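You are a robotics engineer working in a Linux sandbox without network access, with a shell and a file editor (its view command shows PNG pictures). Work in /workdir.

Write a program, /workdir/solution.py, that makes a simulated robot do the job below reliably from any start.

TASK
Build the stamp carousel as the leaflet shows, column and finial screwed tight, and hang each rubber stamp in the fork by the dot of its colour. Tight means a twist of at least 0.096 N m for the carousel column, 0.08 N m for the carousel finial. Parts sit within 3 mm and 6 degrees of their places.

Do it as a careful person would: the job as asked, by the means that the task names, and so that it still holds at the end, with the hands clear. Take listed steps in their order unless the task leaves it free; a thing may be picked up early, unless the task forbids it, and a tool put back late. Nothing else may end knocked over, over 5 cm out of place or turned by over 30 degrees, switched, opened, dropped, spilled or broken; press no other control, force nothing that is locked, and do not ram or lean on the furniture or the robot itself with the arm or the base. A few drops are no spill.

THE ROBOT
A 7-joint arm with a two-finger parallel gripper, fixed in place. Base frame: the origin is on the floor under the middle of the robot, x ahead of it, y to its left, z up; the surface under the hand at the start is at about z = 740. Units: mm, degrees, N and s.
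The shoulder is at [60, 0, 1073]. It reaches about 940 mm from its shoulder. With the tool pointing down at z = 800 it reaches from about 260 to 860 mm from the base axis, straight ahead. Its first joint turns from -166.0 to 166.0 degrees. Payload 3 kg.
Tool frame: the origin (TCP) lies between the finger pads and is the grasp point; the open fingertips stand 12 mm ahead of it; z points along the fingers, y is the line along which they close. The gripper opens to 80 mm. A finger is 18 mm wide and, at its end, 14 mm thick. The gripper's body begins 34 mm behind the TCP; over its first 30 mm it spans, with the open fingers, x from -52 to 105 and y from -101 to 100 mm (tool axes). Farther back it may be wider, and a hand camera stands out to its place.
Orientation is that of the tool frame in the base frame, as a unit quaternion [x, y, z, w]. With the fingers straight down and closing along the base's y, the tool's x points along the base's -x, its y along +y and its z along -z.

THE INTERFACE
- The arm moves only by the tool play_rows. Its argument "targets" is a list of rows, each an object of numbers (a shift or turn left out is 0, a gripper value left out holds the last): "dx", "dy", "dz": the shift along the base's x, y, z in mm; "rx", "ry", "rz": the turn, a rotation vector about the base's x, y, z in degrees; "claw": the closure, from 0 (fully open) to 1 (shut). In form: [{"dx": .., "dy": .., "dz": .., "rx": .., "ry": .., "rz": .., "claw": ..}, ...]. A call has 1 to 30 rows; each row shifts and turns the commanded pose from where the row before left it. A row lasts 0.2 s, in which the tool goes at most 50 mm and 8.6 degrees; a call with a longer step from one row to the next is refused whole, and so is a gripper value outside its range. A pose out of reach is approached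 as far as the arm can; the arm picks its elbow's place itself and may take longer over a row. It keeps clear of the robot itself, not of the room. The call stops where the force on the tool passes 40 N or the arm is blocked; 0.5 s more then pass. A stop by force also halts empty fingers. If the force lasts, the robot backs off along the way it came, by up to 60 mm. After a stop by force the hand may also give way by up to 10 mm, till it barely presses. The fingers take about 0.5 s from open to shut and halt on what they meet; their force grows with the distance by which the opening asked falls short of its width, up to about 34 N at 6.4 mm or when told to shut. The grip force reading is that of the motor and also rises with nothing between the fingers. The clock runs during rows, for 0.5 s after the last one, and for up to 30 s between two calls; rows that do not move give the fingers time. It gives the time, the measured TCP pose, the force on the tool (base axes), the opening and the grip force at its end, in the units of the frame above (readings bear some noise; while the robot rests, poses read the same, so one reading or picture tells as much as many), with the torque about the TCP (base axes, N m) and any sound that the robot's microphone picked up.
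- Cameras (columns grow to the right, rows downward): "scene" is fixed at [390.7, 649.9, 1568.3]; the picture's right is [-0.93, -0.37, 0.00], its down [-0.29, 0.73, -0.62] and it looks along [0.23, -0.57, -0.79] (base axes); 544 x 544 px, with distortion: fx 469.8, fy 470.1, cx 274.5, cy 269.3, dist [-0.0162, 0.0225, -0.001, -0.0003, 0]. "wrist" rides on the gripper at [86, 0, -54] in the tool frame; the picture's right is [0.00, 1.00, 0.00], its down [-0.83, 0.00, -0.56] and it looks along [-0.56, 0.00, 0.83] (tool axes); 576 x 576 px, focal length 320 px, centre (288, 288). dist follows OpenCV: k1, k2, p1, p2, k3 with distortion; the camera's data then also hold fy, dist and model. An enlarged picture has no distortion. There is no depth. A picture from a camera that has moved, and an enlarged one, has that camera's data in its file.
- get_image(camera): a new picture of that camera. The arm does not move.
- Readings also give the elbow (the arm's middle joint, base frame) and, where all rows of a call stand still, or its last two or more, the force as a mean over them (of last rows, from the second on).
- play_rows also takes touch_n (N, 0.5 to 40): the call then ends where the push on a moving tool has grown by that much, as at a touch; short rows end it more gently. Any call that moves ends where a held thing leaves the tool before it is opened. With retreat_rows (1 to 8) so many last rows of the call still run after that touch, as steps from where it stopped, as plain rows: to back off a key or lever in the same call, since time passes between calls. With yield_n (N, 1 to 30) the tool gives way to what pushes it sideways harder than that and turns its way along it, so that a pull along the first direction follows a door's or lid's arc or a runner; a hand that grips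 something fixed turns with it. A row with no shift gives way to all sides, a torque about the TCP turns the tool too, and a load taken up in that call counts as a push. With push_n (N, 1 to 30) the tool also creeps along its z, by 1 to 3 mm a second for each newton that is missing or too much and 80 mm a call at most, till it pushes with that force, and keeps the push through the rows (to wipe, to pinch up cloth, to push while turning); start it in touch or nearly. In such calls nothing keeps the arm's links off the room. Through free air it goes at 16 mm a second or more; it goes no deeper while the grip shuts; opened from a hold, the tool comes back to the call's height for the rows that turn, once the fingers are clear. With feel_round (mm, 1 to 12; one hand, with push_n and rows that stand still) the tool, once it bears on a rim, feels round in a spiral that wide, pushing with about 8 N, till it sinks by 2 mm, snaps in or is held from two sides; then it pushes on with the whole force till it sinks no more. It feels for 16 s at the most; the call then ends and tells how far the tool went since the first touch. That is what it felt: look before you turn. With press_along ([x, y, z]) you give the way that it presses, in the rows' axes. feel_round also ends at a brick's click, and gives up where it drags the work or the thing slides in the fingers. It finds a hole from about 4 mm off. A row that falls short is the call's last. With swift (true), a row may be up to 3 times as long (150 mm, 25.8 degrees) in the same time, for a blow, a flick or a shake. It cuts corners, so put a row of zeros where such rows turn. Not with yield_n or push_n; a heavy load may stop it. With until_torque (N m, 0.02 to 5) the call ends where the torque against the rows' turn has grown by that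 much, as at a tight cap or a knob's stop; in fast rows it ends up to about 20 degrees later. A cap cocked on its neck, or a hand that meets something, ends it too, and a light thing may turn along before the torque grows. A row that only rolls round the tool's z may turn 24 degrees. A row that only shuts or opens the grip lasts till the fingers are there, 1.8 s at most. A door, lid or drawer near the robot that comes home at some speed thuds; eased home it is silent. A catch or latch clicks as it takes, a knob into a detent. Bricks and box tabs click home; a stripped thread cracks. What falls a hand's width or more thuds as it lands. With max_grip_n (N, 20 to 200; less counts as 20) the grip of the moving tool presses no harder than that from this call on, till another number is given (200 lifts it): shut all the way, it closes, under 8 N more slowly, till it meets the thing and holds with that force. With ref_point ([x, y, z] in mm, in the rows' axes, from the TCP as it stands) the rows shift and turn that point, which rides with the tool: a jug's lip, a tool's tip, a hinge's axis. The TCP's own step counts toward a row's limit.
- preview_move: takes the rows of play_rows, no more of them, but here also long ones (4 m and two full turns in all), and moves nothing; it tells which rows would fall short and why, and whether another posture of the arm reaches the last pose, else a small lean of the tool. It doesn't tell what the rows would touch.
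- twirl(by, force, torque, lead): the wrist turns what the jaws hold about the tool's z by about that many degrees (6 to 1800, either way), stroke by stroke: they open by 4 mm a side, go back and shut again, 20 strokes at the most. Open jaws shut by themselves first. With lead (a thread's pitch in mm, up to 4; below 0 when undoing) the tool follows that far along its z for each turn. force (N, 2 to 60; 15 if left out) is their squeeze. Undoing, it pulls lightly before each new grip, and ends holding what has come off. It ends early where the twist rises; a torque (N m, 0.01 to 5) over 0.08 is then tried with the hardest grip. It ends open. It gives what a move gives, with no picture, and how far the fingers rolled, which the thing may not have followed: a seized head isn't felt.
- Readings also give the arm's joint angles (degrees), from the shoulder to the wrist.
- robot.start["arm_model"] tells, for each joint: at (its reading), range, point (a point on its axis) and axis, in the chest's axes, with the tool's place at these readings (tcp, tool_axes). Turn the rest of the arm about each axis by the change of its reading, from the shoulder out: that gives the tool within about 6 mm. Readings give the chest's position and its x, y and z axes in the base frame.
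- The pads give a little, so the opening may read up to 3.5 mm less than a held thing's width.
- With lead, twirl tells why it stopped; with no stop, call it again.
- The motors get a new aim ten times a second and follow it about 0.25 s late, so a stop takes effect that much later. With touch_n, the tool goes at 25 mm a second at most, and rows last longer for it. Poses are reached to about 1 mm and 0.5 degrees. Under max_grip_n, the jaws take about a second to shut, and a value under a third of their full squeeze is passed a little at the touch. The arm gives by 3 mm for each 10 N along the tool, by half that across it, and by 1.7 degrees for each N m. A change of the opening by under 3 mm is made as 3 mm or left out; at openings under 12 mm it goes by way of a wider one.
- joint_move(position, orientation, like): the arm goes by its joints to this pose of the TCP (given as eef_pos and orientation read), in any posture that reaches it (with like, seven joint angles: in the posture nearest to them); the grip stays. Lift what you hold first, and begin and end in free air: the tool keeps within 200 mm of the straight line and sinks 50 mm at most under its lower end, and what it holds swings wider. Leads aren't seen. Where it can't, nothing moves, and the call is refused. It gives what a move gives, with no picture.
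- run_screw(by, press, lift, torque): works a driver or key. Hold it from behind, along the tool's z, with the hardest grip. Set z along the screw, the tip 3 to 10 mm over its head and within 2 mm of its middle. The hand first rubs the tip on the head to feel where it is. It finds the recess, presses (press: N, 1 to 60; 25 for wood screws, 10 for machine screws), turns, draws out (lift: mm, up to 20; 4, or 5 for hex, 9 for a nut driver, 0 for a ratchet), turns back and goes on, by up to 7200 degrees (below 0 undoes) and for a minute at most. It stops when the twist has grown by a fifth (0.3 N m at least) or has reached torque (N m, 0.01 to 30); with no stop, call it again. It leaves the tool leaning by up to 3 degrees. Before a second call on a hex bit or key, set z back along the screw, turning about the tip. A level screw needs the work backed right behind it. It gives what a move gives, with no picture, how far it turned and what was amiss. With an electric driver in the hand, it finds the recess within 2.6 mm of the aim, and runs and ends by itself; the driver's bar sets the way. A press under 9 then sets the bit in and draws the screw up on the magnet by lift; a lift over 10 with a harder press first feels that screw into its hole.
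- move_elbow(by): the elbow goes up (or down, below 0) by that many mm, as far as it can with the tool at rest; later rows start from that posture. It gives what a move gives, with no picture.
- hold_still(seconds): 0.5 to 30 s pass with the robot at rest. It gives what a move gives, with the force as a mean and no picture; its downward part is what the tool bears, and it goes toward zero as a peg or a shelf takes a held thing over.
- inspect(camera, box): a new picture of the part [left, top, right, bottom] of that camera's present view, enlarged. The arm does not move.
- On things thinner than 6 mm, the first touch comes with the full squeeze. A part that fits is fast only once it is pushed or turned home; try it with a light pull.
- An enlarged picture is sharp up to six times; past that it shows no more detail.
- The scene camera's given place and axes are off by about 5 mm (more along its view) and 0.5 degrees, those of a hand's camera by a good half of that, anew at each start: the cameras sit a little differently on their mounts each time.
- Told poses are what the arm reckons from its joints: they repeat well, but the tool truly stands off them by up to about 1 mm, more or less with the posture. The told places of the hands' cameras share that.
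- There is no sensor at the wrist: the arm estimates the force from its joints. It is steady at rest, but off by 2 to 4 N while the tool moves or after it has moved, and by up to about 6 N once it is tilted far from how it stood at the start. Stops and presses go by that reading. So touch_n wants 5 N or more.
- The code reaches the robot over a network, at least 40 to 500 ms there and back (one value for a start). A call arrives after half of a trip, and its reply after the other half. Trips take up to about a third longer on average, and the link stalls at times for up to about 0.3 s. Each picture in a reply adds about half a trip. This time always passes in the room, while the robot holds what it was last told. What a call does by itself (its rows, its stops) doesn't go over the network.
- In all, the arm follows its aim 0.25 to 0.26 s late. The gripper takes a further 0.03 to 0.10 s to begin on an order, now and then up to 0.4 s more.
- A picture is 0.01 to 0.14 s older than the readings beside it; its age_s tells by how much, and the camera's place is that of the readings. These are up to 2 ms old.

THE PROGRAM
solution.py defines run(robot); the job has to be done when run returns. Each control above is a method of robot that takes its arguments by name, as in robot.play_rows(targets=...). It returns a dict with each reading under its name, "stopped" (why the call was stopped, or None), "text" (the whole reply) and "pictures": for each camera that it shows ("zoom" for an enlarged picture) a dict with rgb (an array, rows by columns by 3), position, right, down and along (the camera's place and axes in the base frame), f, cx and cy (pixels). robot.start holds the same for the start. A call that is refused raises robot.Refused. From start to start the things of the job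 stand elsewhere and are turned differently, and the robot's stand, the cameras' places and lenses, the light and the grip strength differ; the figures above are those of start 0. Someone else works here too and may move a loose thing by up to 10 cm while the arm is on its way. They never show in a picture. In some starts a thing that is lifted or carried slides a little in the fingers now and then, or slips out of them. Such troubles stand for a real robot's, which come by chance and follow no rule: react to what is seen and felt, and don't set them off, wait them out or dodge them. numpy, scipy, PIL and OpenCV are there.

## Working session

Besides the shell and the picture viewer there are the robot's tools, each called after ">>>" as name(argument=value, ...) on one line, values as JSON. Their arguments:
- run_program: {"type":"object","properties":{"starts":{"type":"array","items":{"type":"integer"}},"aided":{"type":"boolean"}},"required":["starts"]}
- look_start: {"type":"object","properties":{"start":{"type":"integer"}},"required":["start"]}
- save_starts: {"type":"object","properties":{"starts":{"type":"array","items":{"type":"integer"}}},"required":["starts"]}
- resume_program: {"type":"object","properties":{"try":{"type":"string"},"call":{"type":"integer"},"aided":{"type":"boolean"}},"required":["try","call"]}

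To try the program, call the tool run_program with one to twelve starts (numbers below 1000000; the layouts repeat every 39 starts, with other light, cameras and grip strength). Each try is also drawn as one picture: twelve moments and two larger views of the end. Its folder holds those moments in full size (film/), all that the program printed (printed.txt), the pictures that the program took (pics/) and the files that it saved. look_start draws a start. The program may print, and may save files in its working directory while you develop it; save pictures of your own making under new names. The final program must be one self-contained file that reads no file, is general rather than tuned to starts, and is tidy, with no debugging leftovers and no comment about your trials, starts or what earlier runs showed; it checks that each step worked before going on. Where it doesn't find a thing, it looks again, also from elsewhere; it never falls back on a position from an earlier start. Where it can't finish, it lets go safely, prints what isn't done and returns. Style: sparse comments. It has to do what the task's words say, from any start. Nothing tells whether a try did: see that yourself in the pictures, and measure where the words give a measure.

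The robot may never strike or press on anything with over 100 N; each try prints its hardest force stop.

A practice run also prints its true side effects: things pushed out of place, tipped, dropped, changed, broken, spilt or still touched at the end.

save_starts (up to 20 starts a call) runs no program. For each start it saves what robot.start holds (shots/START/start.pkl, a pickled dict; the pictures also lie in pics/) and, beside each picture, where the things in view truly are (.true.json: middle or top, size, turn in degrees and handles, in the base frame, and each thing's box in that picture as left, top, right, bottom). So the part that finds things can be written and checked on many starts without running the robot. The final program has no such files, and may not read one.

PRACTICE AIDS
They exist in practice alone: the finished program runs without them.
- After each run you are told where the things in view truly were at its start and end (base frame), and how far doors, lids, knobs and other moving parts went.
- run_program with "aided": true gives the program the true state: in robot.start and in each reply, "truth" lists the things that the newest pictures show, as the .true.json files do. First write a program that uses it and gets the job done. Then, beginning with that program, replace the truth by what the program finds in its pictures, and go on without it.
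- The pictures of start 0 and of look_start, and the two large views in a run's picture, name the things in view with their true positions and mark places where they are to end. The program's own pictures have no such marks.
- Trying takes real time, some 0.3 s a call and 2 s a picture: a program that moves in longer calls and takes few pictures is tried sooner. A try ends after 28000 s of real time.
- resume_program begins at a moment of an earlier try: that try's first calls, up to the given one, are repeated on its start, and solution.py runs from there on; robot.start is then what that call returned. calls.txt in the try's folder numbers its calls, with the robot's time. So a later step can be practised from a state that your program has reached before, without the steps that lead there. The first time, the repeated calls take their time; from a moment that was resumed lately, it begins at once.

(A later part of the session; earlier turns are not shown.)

```bash
cd /workdir && awk '/^\[(3[0-9][0-9]|4[0-3][0-9])\]/' runs/034_start24/log.txt | grep -v propped | cut -c1-140 | head -36; grep "stand borne" runs/034_*/log.txt | cut -c6-120
```

```text
[302]    fetch wheel [643.14 610.2  739.34] [-0. -0.  1.] Grip(spin=-60, lean=-22, slant=0)
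[307]    refind wheel 0.94 0.82 [643.63 610.75 739.34] [ 0.49  0.55 -0.  ]
[311]    refind wheel 0.93 0.92 [643.62 610.42 739.34] [-0.01 -0.33 -0.  ]
[316]    grasp wheel 0 0.94 [ 0.07 -0.05  0.14] [ 0.22 -0.1  -0.01]
[316]    via [731.48 396.98 739.34] 902.134168175417
[321]    grasp wheel 0 0.1 [ 0.72 -0.21 -1.24] [-0.04 -2.06  0.41]
[321]    grasp wheel 4 0.92 [-10.13  -0.1   -2.76] [ 11.04 -19.4  -17.96]
[324]    grasp wheel 0 0.94 [ 0.3   0.24 -0.22] [ 0.1  -0.25 -0.17]
[329]    grasp wheel 0 0.08 [-0.79  0.1   0.5 ] [-0.18 -0.53  0.21]
[329]    grasp wheel 4 0.12 [-3.46  0.36 -2.86] [-12.64  -1.03  13.18]
[330]    grasp wheel 16 0.17 [12.18 -0.32  2.44] [ 0.49 32.41  0.13]
[331] Trying again: the wheel does not sit in the fingers as it should
[331]    park wheel [368.61 650.61 739.34] [-0.  0.  1.]
[331]    via [704.68 439.18 739.34] 878.3366881424942
[335]    grasp wheel 0 0.16 [ 0.56 -0.11  0.5 ] [-0.1  -0.17 -0.19]
[335]    grasp wheel 4 0.96 [ 3.4  -0.11  4.72] [-0.07 15.76  0.06]
[351]    look column 0.07 [601.77 243.15 768.91] [-8.51 -7.24  1.58] [ 0. -0.  1.]
[360]    look column 0.06 [601.65 243.17 768.59] [-8.64 -7.22  1.25] [-0. -0.  1.]
[393]    look column 0.8 [556.7  228.45 766.21] [ 0.12  0.17 -1.12] [-0. -0.  1.]
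[396]    fetch wheel [368.61 650.61 739.34] [-0.  0.  1.] Grip(spin=30, lean=0, slant=0)
[401]    refind wheel 0.97 0.82 [368.98 651.03 739.34] [ 0.37  0.42 -0.  ]
[405]    refind wheel 0.06 0.65 [369.74 648.51 739.34] [ 0.76 -2.52 -0.  ]
[407] Trying again: the fingers did not close on the wheel
[418]    look column 0.9 [556.72 228.43 766.32] [ 0.02 -0.03 -1.02] [-0. -0.  1.]
[421]    astray wheel 0.0789459131283467 0.41250733747555496
[430]    realigned [1.06 1.13 1.08 0.74 0.1  0.69 1.06 1.13 1.06 0.95]
[430]    locate wheel [396.57 585.96 739.34] [0. 0. 1.]
[433]    fetch wheel [396.57 585.96 739.34] [0. 0. 1.] Grip(spin=15, lean=0, slant=0)
[438]    refind wheel 0.97 0.91 [396.44 585.56 739.34] [-0.14 -0.41 -0.  ]
034_start12/log.txt:[845]    stand borne [-93.9   34.33   0.  ] 1.5 [-7.3  0.9  9.8] 20.7 None
034_start12/log.txt:[870]    stand borne [-73.07  24.09   0.  ] 1.6 [-0.3 -2.7  4.5] 20.1 None
034_start12/log.txt:[1239]    stand borne [ 83.03 -32.84   0.  ] 2.5 [ 0.1 -2.   2.4] 0.0 stopped in row 2: the hel
034_start12/log.txt:[1259]    stand borne [ 74.68 -29.57   0.  ] 2.2 [-3.3 -1.3 -4. ] 24.3 None
034_start12/log.txt:[1279]    stand borne [ 74.42 -28.31   0.  ] 2.3 [-3.6 -0.8 -3.3] 24.3 None
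034_start12/log.txt:[1299]    stand borne [ 74.72 -28.5    0.  ] 1.2 [-3.2 -2.7 -6. ] 24.3 None
034_start12/log.txt:[1338]    stand borne [ 74.63 -28.55   0.  ] 1.4 [ 0.2 -2.6  1.4] 0.0 stopped in row 2: the hel
034_start12/log.txt:[1358]    stand borne [ 56.07 -22.32   0.  ] 1.3 [-2.1 -1.1 -3.9] 24.3 None
034_start12/log.txt:[1379]    stand borne [ 56.25 -22.53   0.  ] 3.0 [-3.2 -1.1 -1.2] 24.3 None
034_start12/log.txt:[1408]    stand borne [ 55.9  -23.53   0.  ] 1.3 [-2.7 -1.2 -4.1] 24.3 None
034_start12/log.txt:[1446]    stand borne [ 56.54 -22.98   0.  ] 2.3 [-4.5 -1.1 -2.9] 24.0 None
034_start12/log.txt:[1467]    stand borne [ 56.92 -22.72   0.  ] 0.9 [-1.4 -1.4 -5. ] 23.7 None
034_start12/log.txt:[1487]    stand borne [ 45.57 -21.36   0.  ] 0.9 [-2.8 -2.5 -6.3] 24.0 None
034_start12/log.txt:[1507]    stand borne [ 46.68 -20.52   0.  ] 1.0 [-3.2 -1.6 -4. ] 24.0 None
034_start12/log.txt:[1546]    stand borne [ 47.75 -19.9    0.  ] 2.1 [-3.1  0.1  0.2] 24.0 None
034_start12/log.txt:[1575]    stand borne [ 48.14 -19.23   0.  ] 0.6 [-2.3 -1.3 -1.8] 24.0 None
034_start12/log.txt:[1595]    stand borne [ 49.36 -19.54   0.  ] 0.9 [-3.1 -1.  -6.4] 24.0 None
034_start12/log.txt:[1615]    stand borne [ 49.79 -19.32   0.  ] 0.6 [-2.6 -0.5 -2.7] 24.0 None
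034_start12/log.txt:[1655]    stand borne [ 49.72 -20.01   0.  ] 1.3 [  1.   -2.4 -15.6] 24.0 None
034_start38/log.txt:[913]    stand borne [-77.46 -64.75   0.  ] 1.2 [ 4.5  3.  -3.4] 24.0 None
034_start38/log.txt:[948]    stand borne [-77.01 -64.5    0.  ] -1.4 [  2.6  -0.7 -16.7] 24.2 None
034_start38/log.txt:[1513]    stand borne [74.65 59.88  0.  ] -1.4 [ 0.  -2.7 -8.2] 23.3 None
```

```bash
cd /workdir && ls && ls dev dev/old | head -80 && wc -l src/*.py && cat dev/mk.sh
```

```text
dev
lay.py
mont.py
pics
runs
shots
solution.py
src
start0
dev:
ba.pkl
ba.py
col.py
creep.py
ed.py
exp.py
fits013.pkl
geo.py
hand.py
hyb.json
hyb.py
hybset.py
inj.py
inj2.py
kin.py
leaf.py
load.py
mk.sh
old
rec.py
replay.py
see.py
slips.py
state.py
state_016_start28_734.pkl
t_det.py
t_loc.py
under.py
world.py
yaws.py

dev/old:
src_016
src_018
src_019
src_022
src_034
   241 src/a_base.py
   178 src/b_arm.py
   436 src/c_vision.py
   421 src/d_cell.py
   451 src/e_handle.py
   422 src/f_job.py
  2149 total
#!/bin/bash
# mk.sh [exp file]: dev build with recorder;  mk.sh final: clean build
cd /workdir
if [ "$1" = final ]; then cat src/*.py | grep -v '#D$' > solution.py; else cat src/*.py ${1:+dev/$1} dev/rec.py > solution.py; fi
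python3 -m py_compile solution.py && rm -rf __pycache__
```

```bash
cd /workdir && cat src/a_base.py src/b_arm.py
```

```text
"""Builds the stamp carousel and hangs the stamps. Units: mm, degrees, N."""
import contextlib
import copy
import functools
import itertools
import typing

import cv2
import numpy as np
from scipy.ndimage import gaussian_filter1d
from scipy.optimize import linear_sum_assignment
from scipy.spatial.transform import Rotation

X, Y, Z = np.eye(3)
DOWN = np.diag([-1.0, 1.0, -1.0])


def turn(axis, degrees=1.0):
    return cv2.Rodrigues(np.radians(np.asarray(axis, float) * degrees))[0]


def rotvec(R):
    return np.degrees(Rotation.from_matrix(R).as_rotvec())


def norm(v):
    return float(np.linalg.norm(v))


def unit(v):
    return np.asarray(v, float) / max(norm(v), 1e-9)


def flat(v):
    return np.array([v[0], v[1], 0.0])


def heading(degrees):
    return np.array([np.cos(np.radians(degrees)), np.sin(np.radians(degrees)), 0.0])


def bearing(v):
    return float(np.degrees(np.arctan2(v[1], v[0])))


def wrap(degrees):
    return (degrees + 180.0) % 360.0 - 180.0


def swing(a, b):
    """The shortest rotation that takes direction a to direction b."""
    axis = np.cross(a, b)
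    return turn(unit(axis), np.degrees(np.arctan2(norm(axis), a @ b)))


def tool(facing, lean=0.0):
    """Fingers down, camera looking along `facing`, fingertips swung that way by `lean`."""
    return turn(Z, facing) @ turn(Y, -lean) @ DOWN


def lathe(profile, at=(0, 0), sides=36):
    angles = np.linspace(0, 2 * np.pi, sides, endpoint=False)
    return np.vstack([np.c_[at[0] + r * np.cos(angles), at[1] + r * np.sin(angles), np.full(sides, z)]
                      for r, z in profile])


def cuboid(xs, ys, zs):
    return np.array(list(itertools.product(xs, ys, zs)), float)


def ring(radius, height, count=8, phase=0.0):
    return [radius * heading(phase + 360 * i / count) + height * Z for i in range(count)]


# The hand, in the tool frame. Finger shapes are for the +y finger of shut jaws.
LENS = np.array([86.0, 0.0, -53.6])
LENS_AXES = turn(Y, -34.22) @ np.array([Y, -X, Z]).T
FINGER_SHAPES = [cuboid((-9.5, 9.5), (0, 14.5), (-7, 12.5)),
                 np.vstack([cuboid((-10, 10), (7, 15), (-6,)), cuboid((-12, 12), (8, 26), (-24, -36))])]
PALM_FACE = cuboid((-18, 18), (-100, 100), (-60, -34))
FINGER_BALLS = np.array([(x, y, z, 4.0) for x in (-5, 5) for y, z in
                         ((4, 8), (10, 8), (4, -2), (10, -2), (14, -11), (18, -18), (21, -25), (21, -32))])
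HAND_BALLS = np.array([(0, y, z, r) for y in range(-84, 85, 14) for z, r in ((-53, 20), (-76, 24), (-100, 24))]
                      + [(-43, y, z, 11) for y in (-9, 9) for z in (-54, -65, -76)]
                      + [(95, 0, -66, 22), (72, 0, -76, 10), (56, 0, -83, 10), (40, 0, -90, 10)]
                      + [(0, 0, z, 48) for z in (-135, -165, -200, -235)]
                      + [(*v, 26) for v in ring(66, -130)], float)

# Log brightness, log red over blue and log greenness, each less that of the table top.
PAINTS = {"white": (0.65, 0.23, 0.02), "black": (-0.7, 0.31, -0.04), "yellow": (0.15, 1.55, 0.52),
          "orange": (-0.15, 1.52, 0.04), "red": (-0.3, 1.32, -0.47), "brown": (-0.45, 0.7, -0.05),
          "pink": (0.35, 0.5, -0.37), "purple": (-0.2, -0.03, -0.58), "blue": (-0.15, -0.72, -0.16),
          "green": (-0.28, 0.19, 0.6)}
TONES = dict(PAINTS, beech=(-0.05, 0.8, 0.04), walnut=(-0.42, 0.7, -0.11), brass=(0.0, 0.95, 0.15),
             iron=(-0.5, 0.28, -0.01), steel=(0.05, 0.26, 0.01), paper=(0.6, 0.36, 0.05))
BLENDS = {"dot": tuple(PAINTS), "vivid": ("yellow", "orange", "red", "pink", "purple", "blue", "green")}
GREY = np.float32([0.25, 0.0])

STUD_TOP, BOSS_TOP = 42.0, 28.0
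COLUMN_LENGTH, FLANGE_TOP, SPINDLE_TOP = 150.6, 100.0, 139.6
PLATE, HUB_TOP, COLLAR_HEIGHT = 3.6, 29.5, 8.5
DOT_RADIUS, SEAT_RADIUS, RIM_RADIUS = 58.0, 81.5, 104.0
KNOB_BASE = 46.2
CLEAR_HEIGHT = 85.0  # over the tops of standing stamps
LIFT = 9.0  # of a knob over the wheel, to pass the bumps of its fork
HANDY, TURN_RANGE = 20, (-45, 95)  # bearings of a fork, from the wheel's near side, that suit the wrist
TIME_LIMIT = 7000.0

# Convex pieces as (stuff, corners); later ones are drawn over earlier ones.
SHAPES = {
    "foot": [("iron", lathe([(65.7, 1.8), (65.7, 5.7), (63.7, 8.6)], sides=72)),
             ("steel", lathe([(4, BOSS_TOP), (4, 39), (2.8, STUD_TOP)]))],
    "column": [("walnut", lathe([(15.9, 0), (15.9, 5), (11.35, 10)])),
               ("walnut", lathe([(11.35, 10), (11.35, 87.6)])),
               ("walnut", lathe([(11.35, 87.6), (17.85, 95.8), (17.85, FLANGE_TOP)])),
               ("steel", lathe([(4.9, FLANGE_TOP), (4.9, 138.3), (4.3, SPINDLE_TOP)])),
               ("steel", lathe([(2.8, SPINDLE_TOP), (2.8, 149.3), (1.5, COLUMN_LENGTH)]))],
    "wheel": [("dot", lathe([(9.47, PLATE)], at)) for at in ring(DOT_RADIUS, 0, 10)]
             + [("steel", lathe([(14, PLATE), (14, 27.4), (13, HUB_TOP)])), ("hole", lathe([(5.28, HUB_TOP)]))],
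    "collar": [("brass", lathe([(11.9, 7.6), (11.6, 8.3)])), ("hole", lathe([(5.34, 7.7)]))],
    "collar on edge": [("brass", lathe([(11.7, 0.2), (11.7, 8.2)]))],
    "finial": [("walnut", lathe([(10.5, 0), (12.35, 1.6), (12.45, 15.4), (10.4, 21.9), (4.9, 28), (1, 29.9)]))],
    "stamp": [("beech", cuboid((-18.8, 18.8), (-8.8, 8.8), (2.5, 15.1))),
              ("paint", lathe([(6.45, 15.1), (4.47, 18.1)])), ("paint", lathe([(4.47, 18), (4.47, 46)])),
              ("paint", lathe([(9, 44.5), (11.95, 49.2), (11.97, 63.3), (9, 69.4), (0.5, 71.3)]))],
    "leaflet": [("paper", np.array([(x, y, z) for x, z in ((0, 2), (150, 266)) for y in (-212, 212)], float))],
}
# Cylinders (radius, bottom, top), some drawn out along x and y, that enclose each kind of part.
SOLIDS = {
    "foot": [(66, 0, 10), (42, 0, 16), (21, 0, BOSS_TOP), (4, 0, STUD_TOP)],
    "column": [(16, 0, 9), (11.5, 0, 90), (18, 90, FLANGE_TOP), (5, 0, COLUMN_LENGTH)],
    "wheel": [(RIM_RADIUS, 0, PLATE), (14, 0, HUB_TOP)],
    "collar": [(12, 0, COLLAR_HEIGHT)],
    "finial": [(12.5, 0, 30)],
    "stamp": [(2, 0, 15, 17, 7), (6, 0, 45), (12, 45, 72)],
}
# Ways of resting on the table: attitude, height of the origin, period of the yaw.
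RESTS = {
    "foot": [(np.eye(3), 0, 0)],
    "column": [(turn(Y, 88.3), 14.5, 360), (np.eye(3), 0, 0)],
    "wheel": [(np.eye(3), 0, 36)],
    "collar": [(np.eye(3), 0, 0), (turn(Y, 90), 11.5, 180)],
    "finial": [(np.eye(3), 0, 0), (turn(Y, 90), 12.4, 360)],
    "stamp": [(np.eye(3), 0, 180), (turn(Y, 86) @ turn(Z, 90), 8.7, 360), (turn(Y, 98), 19, 360)],
    "leaflet": [(np.eye(3), 0, 360)],
}
# From what tilt a part that is let go still rocks on to its base.
ROCKS = {"finial": 20, "stamp": 10}
# Where each kind is gripped: height of the pads' middle, and the diameter there.
GRIPS = {"column": (120, 9.8), "wheel": (20, 28), "collar": (4, 24), "finial": (9, 25), "stamp": (59, 24)}
# Points where a part's colour should show (weight over 0) or should not (under 0).
MARKS = {
    "foot": [("iron", v, 1) for v in ring(50, 11) + ring(30, 16, 4)] + [("table", v, 1) for v in ring(82, 0, 12)],
    "column": [("walnut", z * Z, 1) for z in (8, 25, 42, 59, 76, 93)] + [("steel", z * Z, 0.5) for z in (112, 130)]
              + [("walnut", v, -0.5) for v in cuboid((0,), (-26, 26), (20, 50, 80))]
              + [("walnut", z * Z, -0.5) for z in (-18, 125)],
    "wheel": [("vivid", v, 1) for v in ring(DOT_RADIUS, PLATE, 10)]
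             + [("vivid", v, -0.5) for v in ring(DOT_RADIUS, PLATE, 10, 18) + ring(86, PLATE, 10, 18)],
    "collar": [("brass", v, 1) for v in ring(8.5, 8)] + [("brass", v, -1) for v in ring(19, 8)],
    "collar on edge": [("brass", v, 1) for v in ring(8.5, 4)]
                      + [("brass", v, -0.7) for v in [*cuboid((5,), (-8, 8), (-13, 21)), *cuboid((5,), (-22, 22), (4,))]],
    "finial": [("walnut", v, 1) for v in ring(5, 15, 4)] + [("walnut", v, -0.5) for v in ring(23, 15)],
    "stamp": [("paint", v, 1) for v in ring(5, 58, 4)] + [("paint", v, -0.5) for v in ring(25, 58)]
             + [("beech", v, 0.7) for v in cuboid((-13, 13), (0,), (12,))],
    "leaflet": [("paper", np.array([0.57 * z, y, z]), 1) for z in (10, 45) for y in (-196, -150, -25, 25, 150, 196)]
               + [("paper", np.array([-18.0, y, 0]), -1) for y in (-196, -100, 0, 100, 196)]
               + [("paper", np.array([0.57 * z, y, z]), -1) for z in (10, 45) for y in (-230, 230)],
}


class Trouble(Exception):
    """A step did not go as planned and may be tried again."""


class NoWay(Trouble):
    """A pose cannot be reached; nothing has moved."""


class Part:
    def __init__(self, kind, colour=None):
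        self.kind, self.colour = kind, colour
        self.name = f"{colour} {kind}" if colour else kind
        self.p, self.R = None, np.eye(3)
        self.fitted, self.lost_near, self.failed_grips = False, None, []
        self.label_known = False  # once it is, a stamp's label is on its +y side

    def at(self, p, R=None):
        other = copy.copy(self)
        other.p, other.R = np.array(p, float), self.R if R is None else R
        return other

    def forget(self, near=None):
        self.lost_near = near if near is not None else self.lost_near if self.p is None else self.middle
        self.p, self.fitted, self.label_known = None, False, False

    def world(self, local):
        return self.p + np.asarray(local, float) @ self.R.T

    @property
    def upright(self):
        return self.R[2, 2] > 0.8

    @property
    def plumb(self):
        return self.R[2, 2] > 0.99

    @property
    def middle(self):
        return self.world(Z * max(points[:, 2].max() for _, points in SHAPES[self.kind]) / 2)

    @property
    def lowest(self):
        return self.hull_points()[:, 2].min()

    @property
    def form(self):
        return "collar on edge" if self.kind == "collar" and not self.upright else self.kind

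    def pieces(self):
        return [(self.colour if stuff == "paint" else stuff, self.world(points)) for stuff, points in SHAPES[self.form]]

    def distance(self, points):
        local = (points - self.p) @ self.R
        x, y, z = local.T
        if self.kind == "leaflet":
            return np.max([0.492 * z - 0.871 * x - 4, abs(y) - 218, z - 270, x - 200], axis=0)
        gaps = [np.stack([np.hypot(*np.maximum(abs(local[:, :2]) - (drawn or 0), 0).T) - r, np.maximum(low - z, z - high)])
                for r, low, high, *drawn in SOLIDS[self.kind]]
        return np.min([np.linalg.norm(np.maximum(g, 0), axis=0) + np.minimum(g.max(0), 0) for g in gaps], axis=0)

    def hull_points(self):
        return self.world(hull_points(self.kind))


@functools.cache
def hull_points(kind):
    points = []
    for r, low, high, *drawn in SOLIDS[kind]:
        circles = lathe([(r, z) for z in np.linspace(low, high, 2 + int((high - low) / 20))], sides=8 + 4 * int(r / 12))
        points.append(circles + np.sign(circles.round(3)) * ([*drawn, 0] if drawn else 0))
    return np.vstack(points)


class Arm:
    """Kinematics of the arm, from the model that the robot gives at the start."""

    def __init__(self, start):
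        model = start["arm_model"]
        axes = np.array(start["chest axes"], float).T
        origin = np.array(start["chest position"], float)
        self.zero = np.array(model["at"], float)
        self.low, self.high = np.array(model["range"], float).T + [[6], [-6]]
        self.low[3] = 30.0  # the elbow is straight just short of this
        self.mid_roll = (self.low[6] + self.high[6]) / 2
        self.points = np.array(model["point"], float) @ axes.T + origin
        self.axes = np.array([unit(axes @ a) for a in model["axis"]])
        self.tcp = axes @ model["tcp"] + origin
        self.frame = Rotation.from_matrix(axes @ np.array(model["tool_axes"], float).T).as_matrix()
        self.base = flat(self.points[0])

    def forward(self, q):
        R, t, points, axes = np.eye(3), np.zeros(3), [], []
        for point, axis, angle in zip(self.points, self.axes, q - self.zero):
            points.append(R @ point + t)
            axes.append(R @ axis)
            R = R @ turn(axis, angle)
            t = points[-1] - R @ point
        return R @ self.tcp + t, R @ self.frame, np.array(points), np.array(axes)

    def solve(self, p, R, q, relax=0):
        """Joint angles near q for a tool pose, or None. For `relax` steps the elbow is drawn upright."""
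        q = np.array(q, float)
        for i in range(40):
            tcp, frame, points, axes = self.forward(q)
            error = np.r_[(p - tcp) / 300, cv2.Rodrigues(R @ frame.T)[0].ravel()]
            if norm(error) < 1.5e-3 and i >= relax:
                return q
            J = np.vstack([np.cross(axes, tcp - points).T / 300, axes.T])
            error *= min(1, 0.4 / max(norm(error), 1e-9))
            pull = np.zeros(7)
            pull[2] = -0.8 * np.radians(q[2]) * (i < relax)
            for _ in range(2):
                inverse = J.T @ np.linalg.inv(J @ J.T + 1e-3 * np.eye(6))
                step = np.degrees(inverse @ (error - J @ pull) + pull)
                stuck = (q + step < self.low) | (q + step > self.high)
                if not stuck.any():
                    break
                J[:, stuck] = 0
            q = np.clip(q + step * min(1, 25 / max(abs(step).max(), 1e-9)), self.low, self.high)
        return None

    def posture(self, p, R):
        """An elbow-up posture for a tool pose, or None."""
        if norm(p - 207 * R[:, 2] - self.points[0]) > 812:
            return None
        q = self.solve(p, R, [bearing(p - self.base), 15, 0, 115, 0, 50, self.mid_roll + self.roll(p, R)], relax=8)
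        return q if q is not None and abs(q[2]) < 60 and q[3] > 37 and abs(q[4]) < 125 else None

    def roll(self, p, R):
        """How far the last joint is from the middle of its range, for a tool that points about down."""
        return wrap(bearing(p - self.base) - bearing(R[:, 1]) + 90 - self.mid_roll)

    def rolls_freely(self, *poses):
        """Whether the tool can go from pose to pose with the last joint clear of its stops."""
        rolls = np.array([self.roll(*pose) for pose in poses])
        return abs(rolls).max() < self.high[6] - self.mid_roll and np.ptp(rolls) < 200

    def strain(self, q):
        """How awkward a posture is: small in the middle of the joints' ranges."""
        edges = np.minimum(q - self.low, self.high - q)
        return np.maximum(30 - edges, 0).sum() / 3 + abs(q[4]) / 15 + max(25 - q[5], 0) / 3

    def balls(self, q):
        """Balls (x, y, z, radius) that enclose the forearm and the wrist."""
        _, _, points, axes = self.forward(q)
        elbow, wrist = points[3], points[5]
        spine = [(*(wrist + share * (elbow - wrist)), 66) for share in np.linspace(0, 1, 7)]
        cheeks = [(*(wrist + share * (elbow - wrist) + side * axes[5]), 52) for side in (-70, 70) for share in (0, 0.2)]
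        return np.array(spine + cheeks + [(*(wrist + points[6]) / 2, 62)])


class Hand:
    """The robot's controls, in absolute poses."""

    def __init__(self, robot):
        self.robot, self.arm, self.camera = robot, Arm(robot.start), Camera()
        self.still = True
        self.note(robot.start)

    def note(self, reply, aim=None):
        self.reply, self.stopped = reply, reply["stopped"]
        self.p, self.R = np.array(reply["eef_pos"], float), Rotation.from_quat(reply["orientation"]).as_matrix()
        self.q, self.width = np.array(reply["joint angles"], float), reply["width"]
        self.force = np.array(reply["wrist_force"], float)
        miss = np.inf if aim is None or self.stopped else norm(aim[0] - self.p)
        self.aim = aim if miss < 2.5 else (self.p, self.R)
        return miss < 14

    def call(self, control, aim=None, **arguments):
        self.still = control == "hold_still"
        try:
            return self.note(getattr(self.robot, control)(**arguments), aim)
        except self.robot.Refused as refusal:
            raise Trouble(f"{control} was refused: {refusal}") from None

    def follow(self, poses, **options):
        for first in range(0, len(poses), 30):
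            rows, (p, R) = [], self.aim
            for next_p, next_R in poses[first:first + 30]:
                change = np.r_[next_p - p, rotvec(next_R @ R.T)]
                rows.append(dict(zip(("dx", "dy", "dz", "rx", "ry", "rz"), change.tolist())))
                p, R = next_p, next_R
            if not self.call("play_rows", (p, R), targets=rows, **options):
                return False
        return True

    def line(self, p, R=None, speed=120, **options):
        start_p, start_R = self.aim
        spin = rotvec((start_R if R is None else R) @ start_R.T)
        count = 1 + int(max(norm(p - start_p) / (0.2 * speed), norm(spin) / 7))
        steps = [0.4] + [1] * (count - 1) + [0.6, 0.25] if speed > 30 else [1] * count
        shares = np.cumsum(steps) / sum(steps)
        return self.follow([(start_p + s * (p - start_p), turn(s * spin) @ start_R) for s in shares], **options)

    def shift(self, by, speed=120, **options):
        return self.line(self.aim[0] + by, None, speed, **options)

    def orbit(self, centre, angle, rate=8):
        """Turns the tool about the upright line through `centre`."""
        start_p, start_R = self.aim
        steps = [0.25, 0.6] + [1] * (1 + int(abs(angle) / (0.2 * rate))) + [0.7, 0.4, 0.2]
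        turns = [turn(Z, share * angle) for share in np.cumsum(steps) / sum(steps)]
        return self.follow([(centre + R @ (start_p - centre), R @ start_R) for R in turns])

    def joints(self, p, R, q):
        """Goes straight through joint space: in one move or, if that is refused, row by row."""
        try:
            return self.call("joint_move", (p, R), position=p.tolist(),
                             orientation=Rotation.from_matrix(R).as_quat().tolist(), like=q.tolist())
        except Trouble:
            path = np.linspace(self.q, q, 3 + int(abs(q - self.q) @ [2, 2, 2, 2, 1, 1, 1] / 5))
            return self.follow([self.arm.forward(step)[:2] for step in path[1:-1]] + [(p, R)])

    def unwind(self):
        """Raises an elbow that has swung out, after rolling the tool away from its stop."""
        if abs(self.q[2]) > 45:
            away = turn(Z, 40 * np.sign(self.q[6] - self.arm.mid_roll))
            self.shift(50 * Z, 25, touch_n=10)
            self.line(self.aim[0], away @ self.aim[1], 25, touch_n=10)
            self.call("move_elbow", by=400)

    def jaws(self, width):
        self.call("play_rows", self.aim, targets=[{"claw": float(np.clip(1 - width / 80, 0, 1))}])

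    def shut_on(self, diameter):
        self.jaws(0)
        return diameter - 4 < self.width < diameter + 2

    def come_to_rest(self):
        if not self.still:
            self.call("hold_still", self.aim, seconds=0.5)

    def picture(self):
        self.come_to_rest()
        return View(self.robot.get_image(camera="wrist")["pictures"]["wrist"], self.camera, self.width)

    def close_up(self, points, margin=10):
        """An enlarged picture that takes in the given points."""
        self.come_to_rest()
        local = ((points - self.p) @ self.R - LENS) @ LENS_AXES
        depth = np.maximum(local[:, 2:], 30)
        uv, pad = 288 + 320 * local[:, :2] / depth, 320 * margin / depth
        low, high = np.clip((uv - pad).min(0), 0, 576), np.clip((uv + pad).max(0), 0, 576)
        half = int(np.clip((high - low).max() / 2, 56, 288))
        if half > 260:
            return self.picture()
        u, v = np.clip((low + high) / 2, half, 576 - half).astype(int).tolist()
        reply = self.robot.inspect(camera="wrist", box=[u - half, v - half, u + half, v + half])
        return View(reply["pictures"]["zoom"], self.camera, self.width)
```

```bash
cd /workdir && cat src/c_vision.py
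```

```text
def sample(image, uv):
    points = np.asarray(uv, np.float32).reshape(-1, 2)
    count = len(points)
    points = np.vstack([points, np.zeros((512 - count % 512, 2), np.float32)]).reshape(-1, 512, 2)
    values = cv2.remap(image, points, None, cv2.INTER_LINEAR, borderMode=cv2.BORDER_REPLICATE)
    return values.reshape(-1, *image.shape[2:])[:count].reshape(*uv.shape[:-1], *image.shape[2:])


def log_tones(rgb):
    r, g, b = np.moveaxis(np.log(rgb + np.float32(4)), -1, 0)
    return np.stack([(r + g + b) / 3, r - b, g - (r + b) / 2], -1)


def mismatch(tones, stuff, shade=0.0):
    """Squared distance of colours from a material's, with room for shade and sheen."""
    light, chroma = tones[..., 0], tones[..., 1:]
    if stuff == "table":
        return (np.maximum(abs(chroma[..., 0] + 0.06) - 0.15, 0) / 0.05) ** 2 + (chroma[..., 1] / 0.1) ** 2
    if stuff in BLENDS:
        return functools.reduce(np.minimum, (mismatch(tones, paint, shade) for paint in BLENDS[stuff]))
    own = np.float32(TONES[stuff][1:]) - GREY
    strength = np.clip((chroma - GREY) @ own / max(own @ own, 1e-6), 0.7, 1.3)
    off = ((chroma - GREY - strength[..., None] * own) ** 2).sum(-1) / (0.085 + 0.07 * norm(own)) ** 2
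    sheen = 0.55 if stuff == "brass" else 0.25
    return off + (np.maximum(abs(light - TONES[stuff][0] + shade / 2) - sheen - shade / 2, 0) / 0.2) ** 2


def likeness(tones, stuff, shade=0.0):
    return np.exp(-0.5 * mismatch(tones, stuff, shade))


class Camera:
    """What is learnt about a camera: how it truly sits on its mount, and how the table looks to it."""

    def __init__(self):
        self.mount = np.zeros(6)
        self.table_tone = np.zeros(3, np.float32)

    def balance(self, views):
        tones = np.vstack([log_tones(v.rgb[:v.size * 2 // 3:3, ::3]).reshape(-1, 3) for v in views])
        self.table_tone = np.median(tones[tones[:, 1] < np.percentile(tones[:, 1], 60)], axis=0)


class View:
    def __init__(self, picture, camera, width=None):
        self.rgb = np.ascontiguousarray(picture["rgb"], np.uint8)
        self.told = np.array(picture["position"], float)
        self.axes = Rotation.from_matrix(np.array([picture[k] for k in ("right", "down", "along")]).T).as_matrix()
        self.f, self.size = picture["f"], len(self.rgb)
        self.centre = np.array([picture["cx"], picture["cy"]]) - 0.5
        self.camera, self.width = camera, width
        self.hand_R = self.axes @ LENS_AXES.T
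        self.hand_p = self.told - self.hand_R @ LENS
        r, g, b = np.moveaxis(np.float32(self.rgb), -1, 0)
        self.signal = np.dstack([(r + g + b) / 3, 1.5 * (r - b), 1.5 * (g - (r + b) / 2)])
        self.grains = {}

    @property
    def eye(self):
        return self.told + self.axes @ self.camera.mount[:3]

    @property
    def R(self):
        return self.axes @ turn(self.camera.mount[3:])

    def project(self, points):
        local = (points - self.eye) @ self.R
        return self.centre + self.f * local[..., :2] / np.maximum(local[..., 2:], 1.0)

    def scale(self, point):
        return self.f / max((point - self.eye) @ self.R[:, 2], 1.0)

    def holds(self, uv, margin=3):
        return ((uv >= margin) & (uv <= np.array(self.rgb.shape[1::-1]) - 1 - margin)).all(-1)

    def tones(self, uv=None):
        return log_tones(self.rgb if uv is None else sample(self.rgb, uv)) - self.camera.table_tone

    def hand(self):
        if self.width is None:
            return []
        pieces = [(shape + Y * self.width / 2) * [1, side, 1] for shape in FINGER_SHAPES for side in (-1, 1)]
        return [Hull(self, self.hand_p + piece @ self.hand_R.T) for piece in pieces + [PALM_FACE]]

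    def open_area(self, screens):
        """255 where the picture looks downward, past the hand and past the screens (convex sets of points)."""
        v, u = np.ogrid[:self.size, :self.rgb.shape[1]]
        right, down, along = self.R[2]
        area = 255 * np.uint8(right * (u - self.centre[0]) + down * (v - self.centre[1]) + along * self.f < 0)
        for hull in self.hand():
            cv2.fillConvexPoly(area, hull.corners.astype(np.int32), 0)
        area = cv2.erode(area, np.ones((17, 17), np.uint8))
        for points in screens:
            if ((points - self.eye) @ self.R[:, 2]).min() > 10:
                cv2.fillConvexPoly(area, Hull(self, points).corners.astype(np.int32), 0)
        return cv2.erode(area, np.ones((5, 5), np.uint8))

    def grain(self, blur):
        """Edge direction (as a doubled angle) times edge strength, 0 to 1."""
        blur = round(2 * min(max(blur, 0.5), 6)) / 2
        if blur not in self.grains:
            smooth = cv2.GaussianBlur(self.signal, (0, 0), blur)
            gx, gy = (cv2.Sobel(smooth, cv2.CV_32F, *d) * ((blur + 0.7) / 8) for d in ((1, 0), (0, 1)))
            xx, yy, xy = (gx * gx).sum(2), (gy * gy).sum(2), (gx * gy).sum(2)
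            total = xx + yy + (0.03 * smooth[..., 0] + 1.5) ** 2
            self.grains = {blur: np.dstack([(xx - yy) / total, 2 * xy / total])}
        return self.grains[blur]

    def edges(self, uv, normals, reach):
        """How far along its normal each point is from the nearest strong edge, and how sure that edge is."""
        step = max(0.5, reach / 14)
        count = int(reach / step) + 4
        steps = np.arange(-count, count + 1) * step
        across = np.array([-1, 0, 1])[:, None, None, None] * max(step, 0.8) * (normals[:, None, ::-1] * [1, -1])
        profile = sample(self.signal, uv[:, None] + steps[:, None] * normals[:, None] + across).mean(0)
        profile = gaussian_filter1d(profile, 1.2, axis=1, mode="nearest")
        slope = np.linalg.norm(profile[:, 2:] - profile[:, :-2], axis=2)
        peaks = (slope[:, 1:-1] >= slope[:, :-2]) & (slope[:, 1:-1] > slope[:, 2:])
        floor = 0.02 * profile[:, count, :1] + 1.5
        merit = peaks * np.sqrt(np.maximum(slope[:, 1:-1] - floor, 0)) * np.exp(-(steps[2:-2] / reach) ** 2)
        best, rows = merit.argmax(1) + 1, np.arange(len(uv))
        left, middle, right = (slope[rows, best + k] for k in (-1, 0, 1))
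        shift = np.clip(0.5 * (right - left) / np.maximum(2 * middle - left - right, 1e-6), -0.5, 0.5)
        sure = np.clip(middle / floor[:, 0] - 1, 0, 1) * (merit.max(1) > 0)
        return steps[best + 1] + shift * step, sure


class Hull:
    def __init__(self, view, points):
        uv = view.project(points)
        self.first = cv2.convexHull(uv.astype(np.float32), returnPoints=False).ravel()
        self.second = np.roll(self.first, -1)
        self.corners = uv[self.first]
        sides = uv[self.second] - self.corners
        self.lengths = np.maximum(np.linalg.norm(sides, axis=1), 1e-9)
        self.normals = sides[:, ::-1] * [1, -1] / self.lengths[:, None]
        self.offsets = (self.normals * self.corners).sum(1)

    def outside(self, uv):
        return (uv @ self.normals.T - self.offsets).max(-1)


def outline(view, part, others=()):
    """Points on the part's visible edges, their outward normals in the picture, and the stuff inside them."""
    scale = view.scale(part.middle)
    spots, normals, stuffs = np.zeros((0, 3)), np.zeros((0, 2)), np.zeros(0, object)
    if scale > view.f / 40:
        return spots, normals, stuffs
    pieces = part.pieces()
    hulls = [Hull(view, points) for _, points in pieces]
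    step = max(scale * (1.0 if len(pieces) < 5 else 2.0), 1.5, max(h.lengths.sum() for h in hulls) / 150)
    for i, (hull, (stuff, points)) in enumerate(zip(hulls, pieces)):
        ends = np.cumsum(hull.lengths)
        along = np.arange(step / 2, ends[-1], step)
        side = np.searchsorted(ends, along)
        share = ((ends[side] - along) / hull.lengths[side])[:, None]
        new = points[hull.first[side]] * share + points[hull.second[side]] * (1 - share)
        uv = view.project(new)
        keep = view.holds(uv)
        for j, other in enumerate(hulls):
            if j > i or (j < i and pieces[j][0] == stuff):
                keep &= other.outside(uv + hull.normals[side] * 0.15 * scale) > 0
        spots, normals = np.vstack([spots, new[keep]]), np.vstack([normals, hull.normals[side][keep]])
        stuffs = np.r_[stuffs, [stuff] * keep.sum()]
    uv = view.project(spots)
    keep = np.ones(len(uv), bool)
    for hull in view.hand():
        keep &= hull.outside(uv) > 1 + 0.5 * scale
    sight = unit(part.middle - view.eye)
    for other in others:
        if other.kind == "wheel":
            local, eye = (spots - other.p) @ other.R, (view.eye - other.p) @ other.R
            crossing = local + (eye - local) * (-local[:, 2:] / np.maximum(eye[2] - local[:, 2:], 1))
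            keep &= (eye[2] < 0) | (local[:, 2] > 0) | (np.hypot(*crossing.T[:2]) > RIM_RADIUS)
        offset = other.middle - part.middle
        if offset @ sight < 0 and norm(np.cross(offset, sight)) < 130:
            for _, points in other.pieces():
                keep &= Hull(view, points).outside(uv) > 1
    return spots[keep], normals[keep], stuffs[keep]


def seek(part, views, span, step, turns=(np.eye(3),), plane=(X, Y), pivot=None, others=(), floors=()):
    """Moves the part to the shift, turn and floor at which its outline lies best on the pictures' edges."""
    ticks = np.arange(-round(span / step), round(span / step) + 1) * step
    shifts = np.array(list(itertools.product(ticks, ticks))) @ np.array(plane)
    pivot = part.middle if pivot is None else pivot
    best = (-1.0, part.p, part.R)
    for R, floor in itertools.product(turns, floors or [None]):
        trial = part.at(pivot + R @ (part.p - pivot), R @ part.R)
        if floor is not None:
            trial.p[2] += floor - trial.lowest
        total, count = np.zeros(len(shifts)), 10
        for view in views:
            spots, normals, _ = outline(view, trial, others)
            if len(spots):
                skip = 1 + len(spots) // 70
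                (nx, ny), spots = normals[::skip].T, spots[::skip]
                grain = sample(view.grain(0.6 * step * view.scale(pivot)), view.project(spots + shifts[:, None]))
                total += skip * (grain[..., 0] @ (nx * nx - ny * ny) + grain[..., 1] @ (2 * nx * ny))
                count += skip * len(spots)
        if total.max() / count > best[0]:
            best = (total.max() / count, trial.p + shifts[total.argmax()], trial.R)
    _, part.p, part.R = best


def adjust(sightings, slack, reaches, frame=np.eye(3), others=(), camera=None):
    """Fits the poses of (part, views) pairs to edges; with a camera, also its mount and the table's height."""
    spread = np.r_[np.tile(slack, len(sightings)), [4, 4, 5, 0.4, 0.4, 0.4, 1.0] if camera else np.zeros(7)] + 1e-4
    moved = np.zeros(len(spread))
    if camera:
        moved[-7:-1] = camera.mount
    for reach in reaches:
        H, b = np.diag(spread ** -2.0), -moved / spread ** 2
        for i, (part, views) in enumerate(sightings):
            slots = np.r_[6 * i:6 * i + 6, -7:0]
            for view in views:
                spots, normals, _ = outline(view, part, others)
                if len(spots) < 5:
                    continue
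                uv, scale = view.project(spots), view.scale(part.middle)
                window = max(reach, 1.5 / scale)
                gaps, sure = view.edges(uv, normals, window * scale)
                gaps = gaps / scale
                g = np.stack([((view.project(spots + 0.01 * e) - uv) * normals).sum(1) for e in np.eye(3)], 1)
                g /= 0.01 * scale
                J = np.c_[g @ frame, np.radians(np.cross(spots - part.middle, g)) @ frame,
                          -g @ view.axes, -np.radians(np.cross(spots - view.eye, g)) @ view.axes, g[:, 2]]
                weights = sure / (1 + (gaps / (0.35 * window)) ** 2) ** 2 / (0.3 ** 2 + (0.6 / scale) ** 2)
                H[np.ix_(slots, slots)] += J.T @ (J * weights[:, None])
                b[slots] += J.T @ (weights * gaps)
        change = np.linalg.solve(H, b)
        moved += change
        for (part, _), own in zip(sightings, change[:-7].reshape(-1, 6)):
            R, middle = turn(frame @ own[3:]), part.middle
            part.p, part.R = middle + R @ (part.p - middle) + frame @ own[:3] + change[-1] * Z, R @ part.R
        if camera:
            camera.mount = camera.mount + change[-7:-1]
    return moved[-1]


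def agreement(part, views, others=()):
    """The share of the outline that lies on edges, and how well the colours just inside it match."""
    hits, colours = [np.zeros(8)], [np.zeros(3)]
    for view in views:
        spots, normals, stuffs = outline(view, part, others)
        if len(spots) < 5:
            continue
        uv, scale = view.project(spots), view.scale(part.middle)
        near = max(0.5 * scale, 0.9)
        gaps, sure = view.edges(uv, normals, 2 * near + 0.7)
        hits.append((gaps < near) * (gaps > -near - 0.7) * np.minimum(2 * sure, 1))  # blur eats into dark things
        tones = view.tones(uv - normals * max(3 * scale, 2))
        for stuff in set(stuffs) - {"hole", "steel"}:
            colours.append(likeness(tones[stuffs == stuff], stuff, shade=0.6))
    return np.concatenate(hits).mean(), np.concatenate(colours).mean()


def settle(part, views, span, yaws=(0,), others=()):
    """Finds a part that rests within `span` of where it is thought to be."""
    step = max(span / 6, 0.8)
    seek(part, views, span, step, [turn(Z, yaw) for yaw in yaws], others=others)
    tip = 0 if part.upright else 1.5
    adjust([(part, views)], [5, 5, tip / 2, tip, tip, 10], [2 * step, 1.5, 1, 0.7, 0.6], others=others)
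    return agreement(part, views, others)


def settle_wheel(wheel, views, fit, others):
    """Improves a poor fit of a wheel that has one side on something."""
    trial = wheel.at(wheel.p)
    if 0.2 < fit[0] < 0.88:
        adjust([(trial, views)], [5, 5, 6, 5, 5, 10], [5, 4, 3, 2, 1.5, 1, 0.7, 0.6], others=others)
        tilted = agreement(trial, views, others)
        if tilted[0] > fit[0] + 0.1:
            wheel.p, wheel.R, fit = trial.p, trial.R, tilted
    return fit


def settle_propped(part, views, floor, yaws, others):
    """Finds a part that leans or lies on something, near where it is thought to be."""
    views = sorted(views, key=lambda view: -len(outline(view, part, others)[0]))[:4]
    tips = [turn((a, b, 0)) for a in range(-24, 25, 8) for b in range(-24, 25, 8) if np.hypot(a, b) < 28]
    for _ in range(2):
        seek(part, views, 21, 3, tips, others=others, floors=(floor, floor + 10, floor + 20))
        seek(part, views, 15, 3, [turn(part.R[:, 2] if part.upright else Z, yaw) for yaw in yaws], others=others)
        tips = [turn((a, b, 0)) for a in range(-12, 13, 4) for b in range(-12, 13, 4)]
    adjust([(part, views)], [8, 8, 8, 8, 8, 10], [6, 5, 4, 3, 2, 1.5, 1, 0.7, 0.6], others=others)
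    return agreement(part, views, others) if part.lowest > floor - 3 else (0, 0)


def read_label(stamp, view):
    """Turns the stamp's frame so that its label is on the +y side, if the picture shows a long side."""
    sight = unit(view.eye - stamp.world(9 * Z)) @ stamp.R
    face = view.project(stamp.world(cuboid(np.linspace(-11, 11, 12), (8.8 * np.sign(sight[1]),), (7.5, 9, 10.5))))
    wood = view.project(stamp.world(cuboid((-16, -13, 13, 16), np.sign(sight[1]) * np.array([3, 6]), (15.1,))))
    if abs(sight[1]) < 0.25 or not view.holds(face).all():
        return
    light, warmth, _ = view.tones(face).T
    paleness = np.median(view.tones(wood)[:, 1]) - np.median(warmth)
    pattern = np.percentile(light, 90) - np.percentile(light, 10)
    print("   label", stamp.name, round(paleness + pattern, 2), sight)  #D
    if (paleness + pattern > 0.42) != (sight[1] > 0):
        stamp.R = stamp.R @ turn(Z, 180)
    stamp.label_known = True


class Dots:
    """The colours of the wheel's dots, in the order of the wheel's frame."""

    def __init__(self, wheel, views):
        self.tones, _ = self.read(wheel, views)
        costs = np.array([np.sqrt(mismatch(self.tones, paint)) for paint in PAINTS])
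        self.angles = dict(zip(PAINTS, 36.0 * linear_sum_assignment(costs)[1]))
        print("   dots", sorted(self.angles, key=self.angles.get))  #D

    @staticmethod
    def read(wheel, views, others=()):
        spots = wheel.world([[dot + v for v in ring(5, 0, 6)] for dot in ring(DOT_RADIUS, PLATE, 10)])
        samples = [[] for _ in spots]
        for view in views:
            uv = view.project(spots)
            seen = view.holds(uv)
            for hull in view.hand() + [Hull(view, points) for other in others for _, points in other.pieces()]:
                seen &= hull.outside(uv) > 2
            for tones, mask, kept in zip(view.tones(uv), seen, samples):
                kept.extend(tones[mask])
        seen = np.array([len(kept) > 2 for kept in samples])
        return np.array([np.median(kept, axis=0) if kept else np.zeros(3) for kept in samples]), seen

    def align(self, wheel, views, others=()):
        """Turns the wheel's frame by whole forks till the colours are in their places."""
        tones, seen = self.read(wheel, views, others)
        if seen.sum() >= 4:
            costs = [np.linalg.norm((tones - np.roll(self.tones, k, 0))[seen] * [0.5, 1, 1], axis=1).mean()
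                     for k in range(10)]
            if min(costs) < 0.7 * costs[0]:
                wheel.R = wheel.R @ turn(Z, 36 * np.argmin(costs))
                print("   realigned", np.round(costs, 2))  #D


class Chart:
    """Several views laid over each other on a grid across the table, at any height."""
    CELL = 3.0

    def __init__(self, views, table, low, high, screens=()):
        self.views, self.table = views, table
        self.low = np.array(low[:2], float)
        self.size = tuple(int((high[i] - low[i]) / self.CELL) for i in (0, 1))
        self.areas = [view.open_area(screens) for view in views]
        self.maps, self.layers = {}, {}

    def overlay(self, images, height):
        total = np.zeros(self.size[::-1], np.float32)
        for view, image in zip(self.views, images):
            lens = np.array([[view.f, 0, view.centre[0]], [0, view.f, view.centre[1]], [0, 0, 1]])
            plane = np.c_[self.CELL * X, self.CELL * Y, np.r_[self.low, self.table + height] - view.eye]
            total += cv2.warpPerspective(image, lens @ view.R.T @ plane, self.size,
                                         flags=cv2.INTER_LINEAR | cv2.WARP_INVERSE_MAP)
        return total / 255

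    def layer(self, stuff, height=0.0):
        height = 4 * round(height / 4)
        if (stuff, height) not in self.layers:
            if stuff not in self.maps:
                self.maps[stuff] = [np.uint8(likeness(v.tones(), stuff) * a) for v, a in zip(self.views, self.areas)]
            self.layers[stuff, height] = self.overlay(self.maps[stuff], height) / (self.overlay(self.areas, height) + 0.3)
        return self.layers[stuff, height]

    def top(self):
        """Corners of the table top, as far as it is seen."""
        mask = cv2.morphologyEx((self.layer("table") > 0.45).astype(np.uint8), cv2.MORPH_OPEN, np.ones((5, 5)))
        contours = cv2.findContours(mask, cv2.RETR_EXTERNAL, cv2.CHAIN_APPROX_SIMPLE)[0]
        if not contours:
            raise Trouble("the table top is not in view")
        return (cv2.convexHull(max(contours, key=cv2.contourArea))[:, 0] * self.CELL + self.low).astype(np.float32)

    def guesses(self, part, rest, vacant):
        """The likeliest poses, by colour, of a part that rests in a given way on a place that is `vacant`."""
        attitude, lift, period = rest
        marks, count = MARKS[part.at(Z, attitude).form], 7 if part.kind in ("collar", "finial") else 4
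        yaws = np.arange(0, period, {36: 6, 180: 45, 360: 10}[period]) if period else [0]
        width, height = self.size
        best, best_yaw = np.full((height, width), -9, np.float32), np.zeros((height, width), np.float32)
        for yaw in yaws:
            score = np.zeros((height, width), np.float32)
            for stuff, spot, weight in marks:
                spot = turn(Z, yaw) @ attitude @ spot + lift * Z
                layer = self.layer(part.colour if stuff == "paint" else stuff, max(spot[2], 0))
                dx, dy = np.round(spot[:2] / self.CELL).astype(int)
                if abs(dx) < width and abs(dy) < height:
                    score[max(-dy, 0):height - max(dy, 0), max(-dx, 0):width - max(dx, 0)] += (
                        weight * layer[max(dy, 0):height - max(-dy, 0), max(dx, 0):width - max(-dx, 0)])
            best_yaw[score > best] = yaw
            best = np.maximum(best, score)
        best /= sum(weight for _, _, weight in marks if weight > 0)
        found = []
        while len(found) < count and best.max() > max([0.08] + [0.5 * score for score, _ in found]):
            row, col = np.unravel_index(best.argmax(), best.shape)
            p = np.r_[self.low + self.CELL * np.array([col, row]), self.table + lift]
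            guess = part.at(p, turn(Z, best_yaw[row, col]) @ attitude)
            if vacant(guess, 0):
                found.append((best[row, col], guess))
            cv2.circle(best, (int(col), int(row)), 7, -9, -1)
        return found

    def find(self, part, others, top, least=0.5, props=True):
        """The best-supported pose of the part that is within `top` and not taken by another, or None."""
        def vacant(trial, margin):
            return (cv2.pointPolygonTest(top, tuple(trial.middle[:2]), True) >= -5 * margin and all(
                other.distance(trial.middle[None])[0] + 12 * (other.kind == "leaflet") > margin for other in others))

        self.maps, self.layers = {}, {}
        spans = {0: (0,), 36: range(-18, 18, 3), 180: range(-75, 91, 15), 360: range(-16, 17, 4)}
        guesses = [(score, guess, spans[rest[2]]) for rest in RESTS[part.kind]
                   for score, guess in self.guesses(part, rest, vacant)]
        guesses.sort(key=lambda item: -item[0])
        best, best_merit, best_edge = None, 0.0, 0.0
        for propped in (False, True):
            if propped and (best_edge > 0.7 or not props):
                break
            for score, guess, yaws in guesses[:4] if propped else guesses:
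                if best_merit > score * 0.9 or (propped and score < 0.15):
                    break
                trial = guess.at(guess.p)
                if propped:
                    edge, colour = settle_propped(trial, self.views, self.table, yaws, others)
                    edge -= 0.12
                else:
                    edge, colour = settle(trial, self.views, 18 if part.kind == "leaflet" else 9, yaws, others)
                    if props and part.kind == "wheel":
                        edge, colour = settle_wheel(trial, self.views, (edge, colour), others)
                if propped: print("   propped", part.name, round(score, 2), round(edge, 2), round(colour, 2), trial.p, trial.R[:, 2], round(best_edge, 2))  #D
                if edge > least and colour > 0.25 and vacant(trial, 2) and score * edge ** 2 > best_merit:
                    best, best_merit, best_edge = trial, score * edge ** 2, edge
        return best
```

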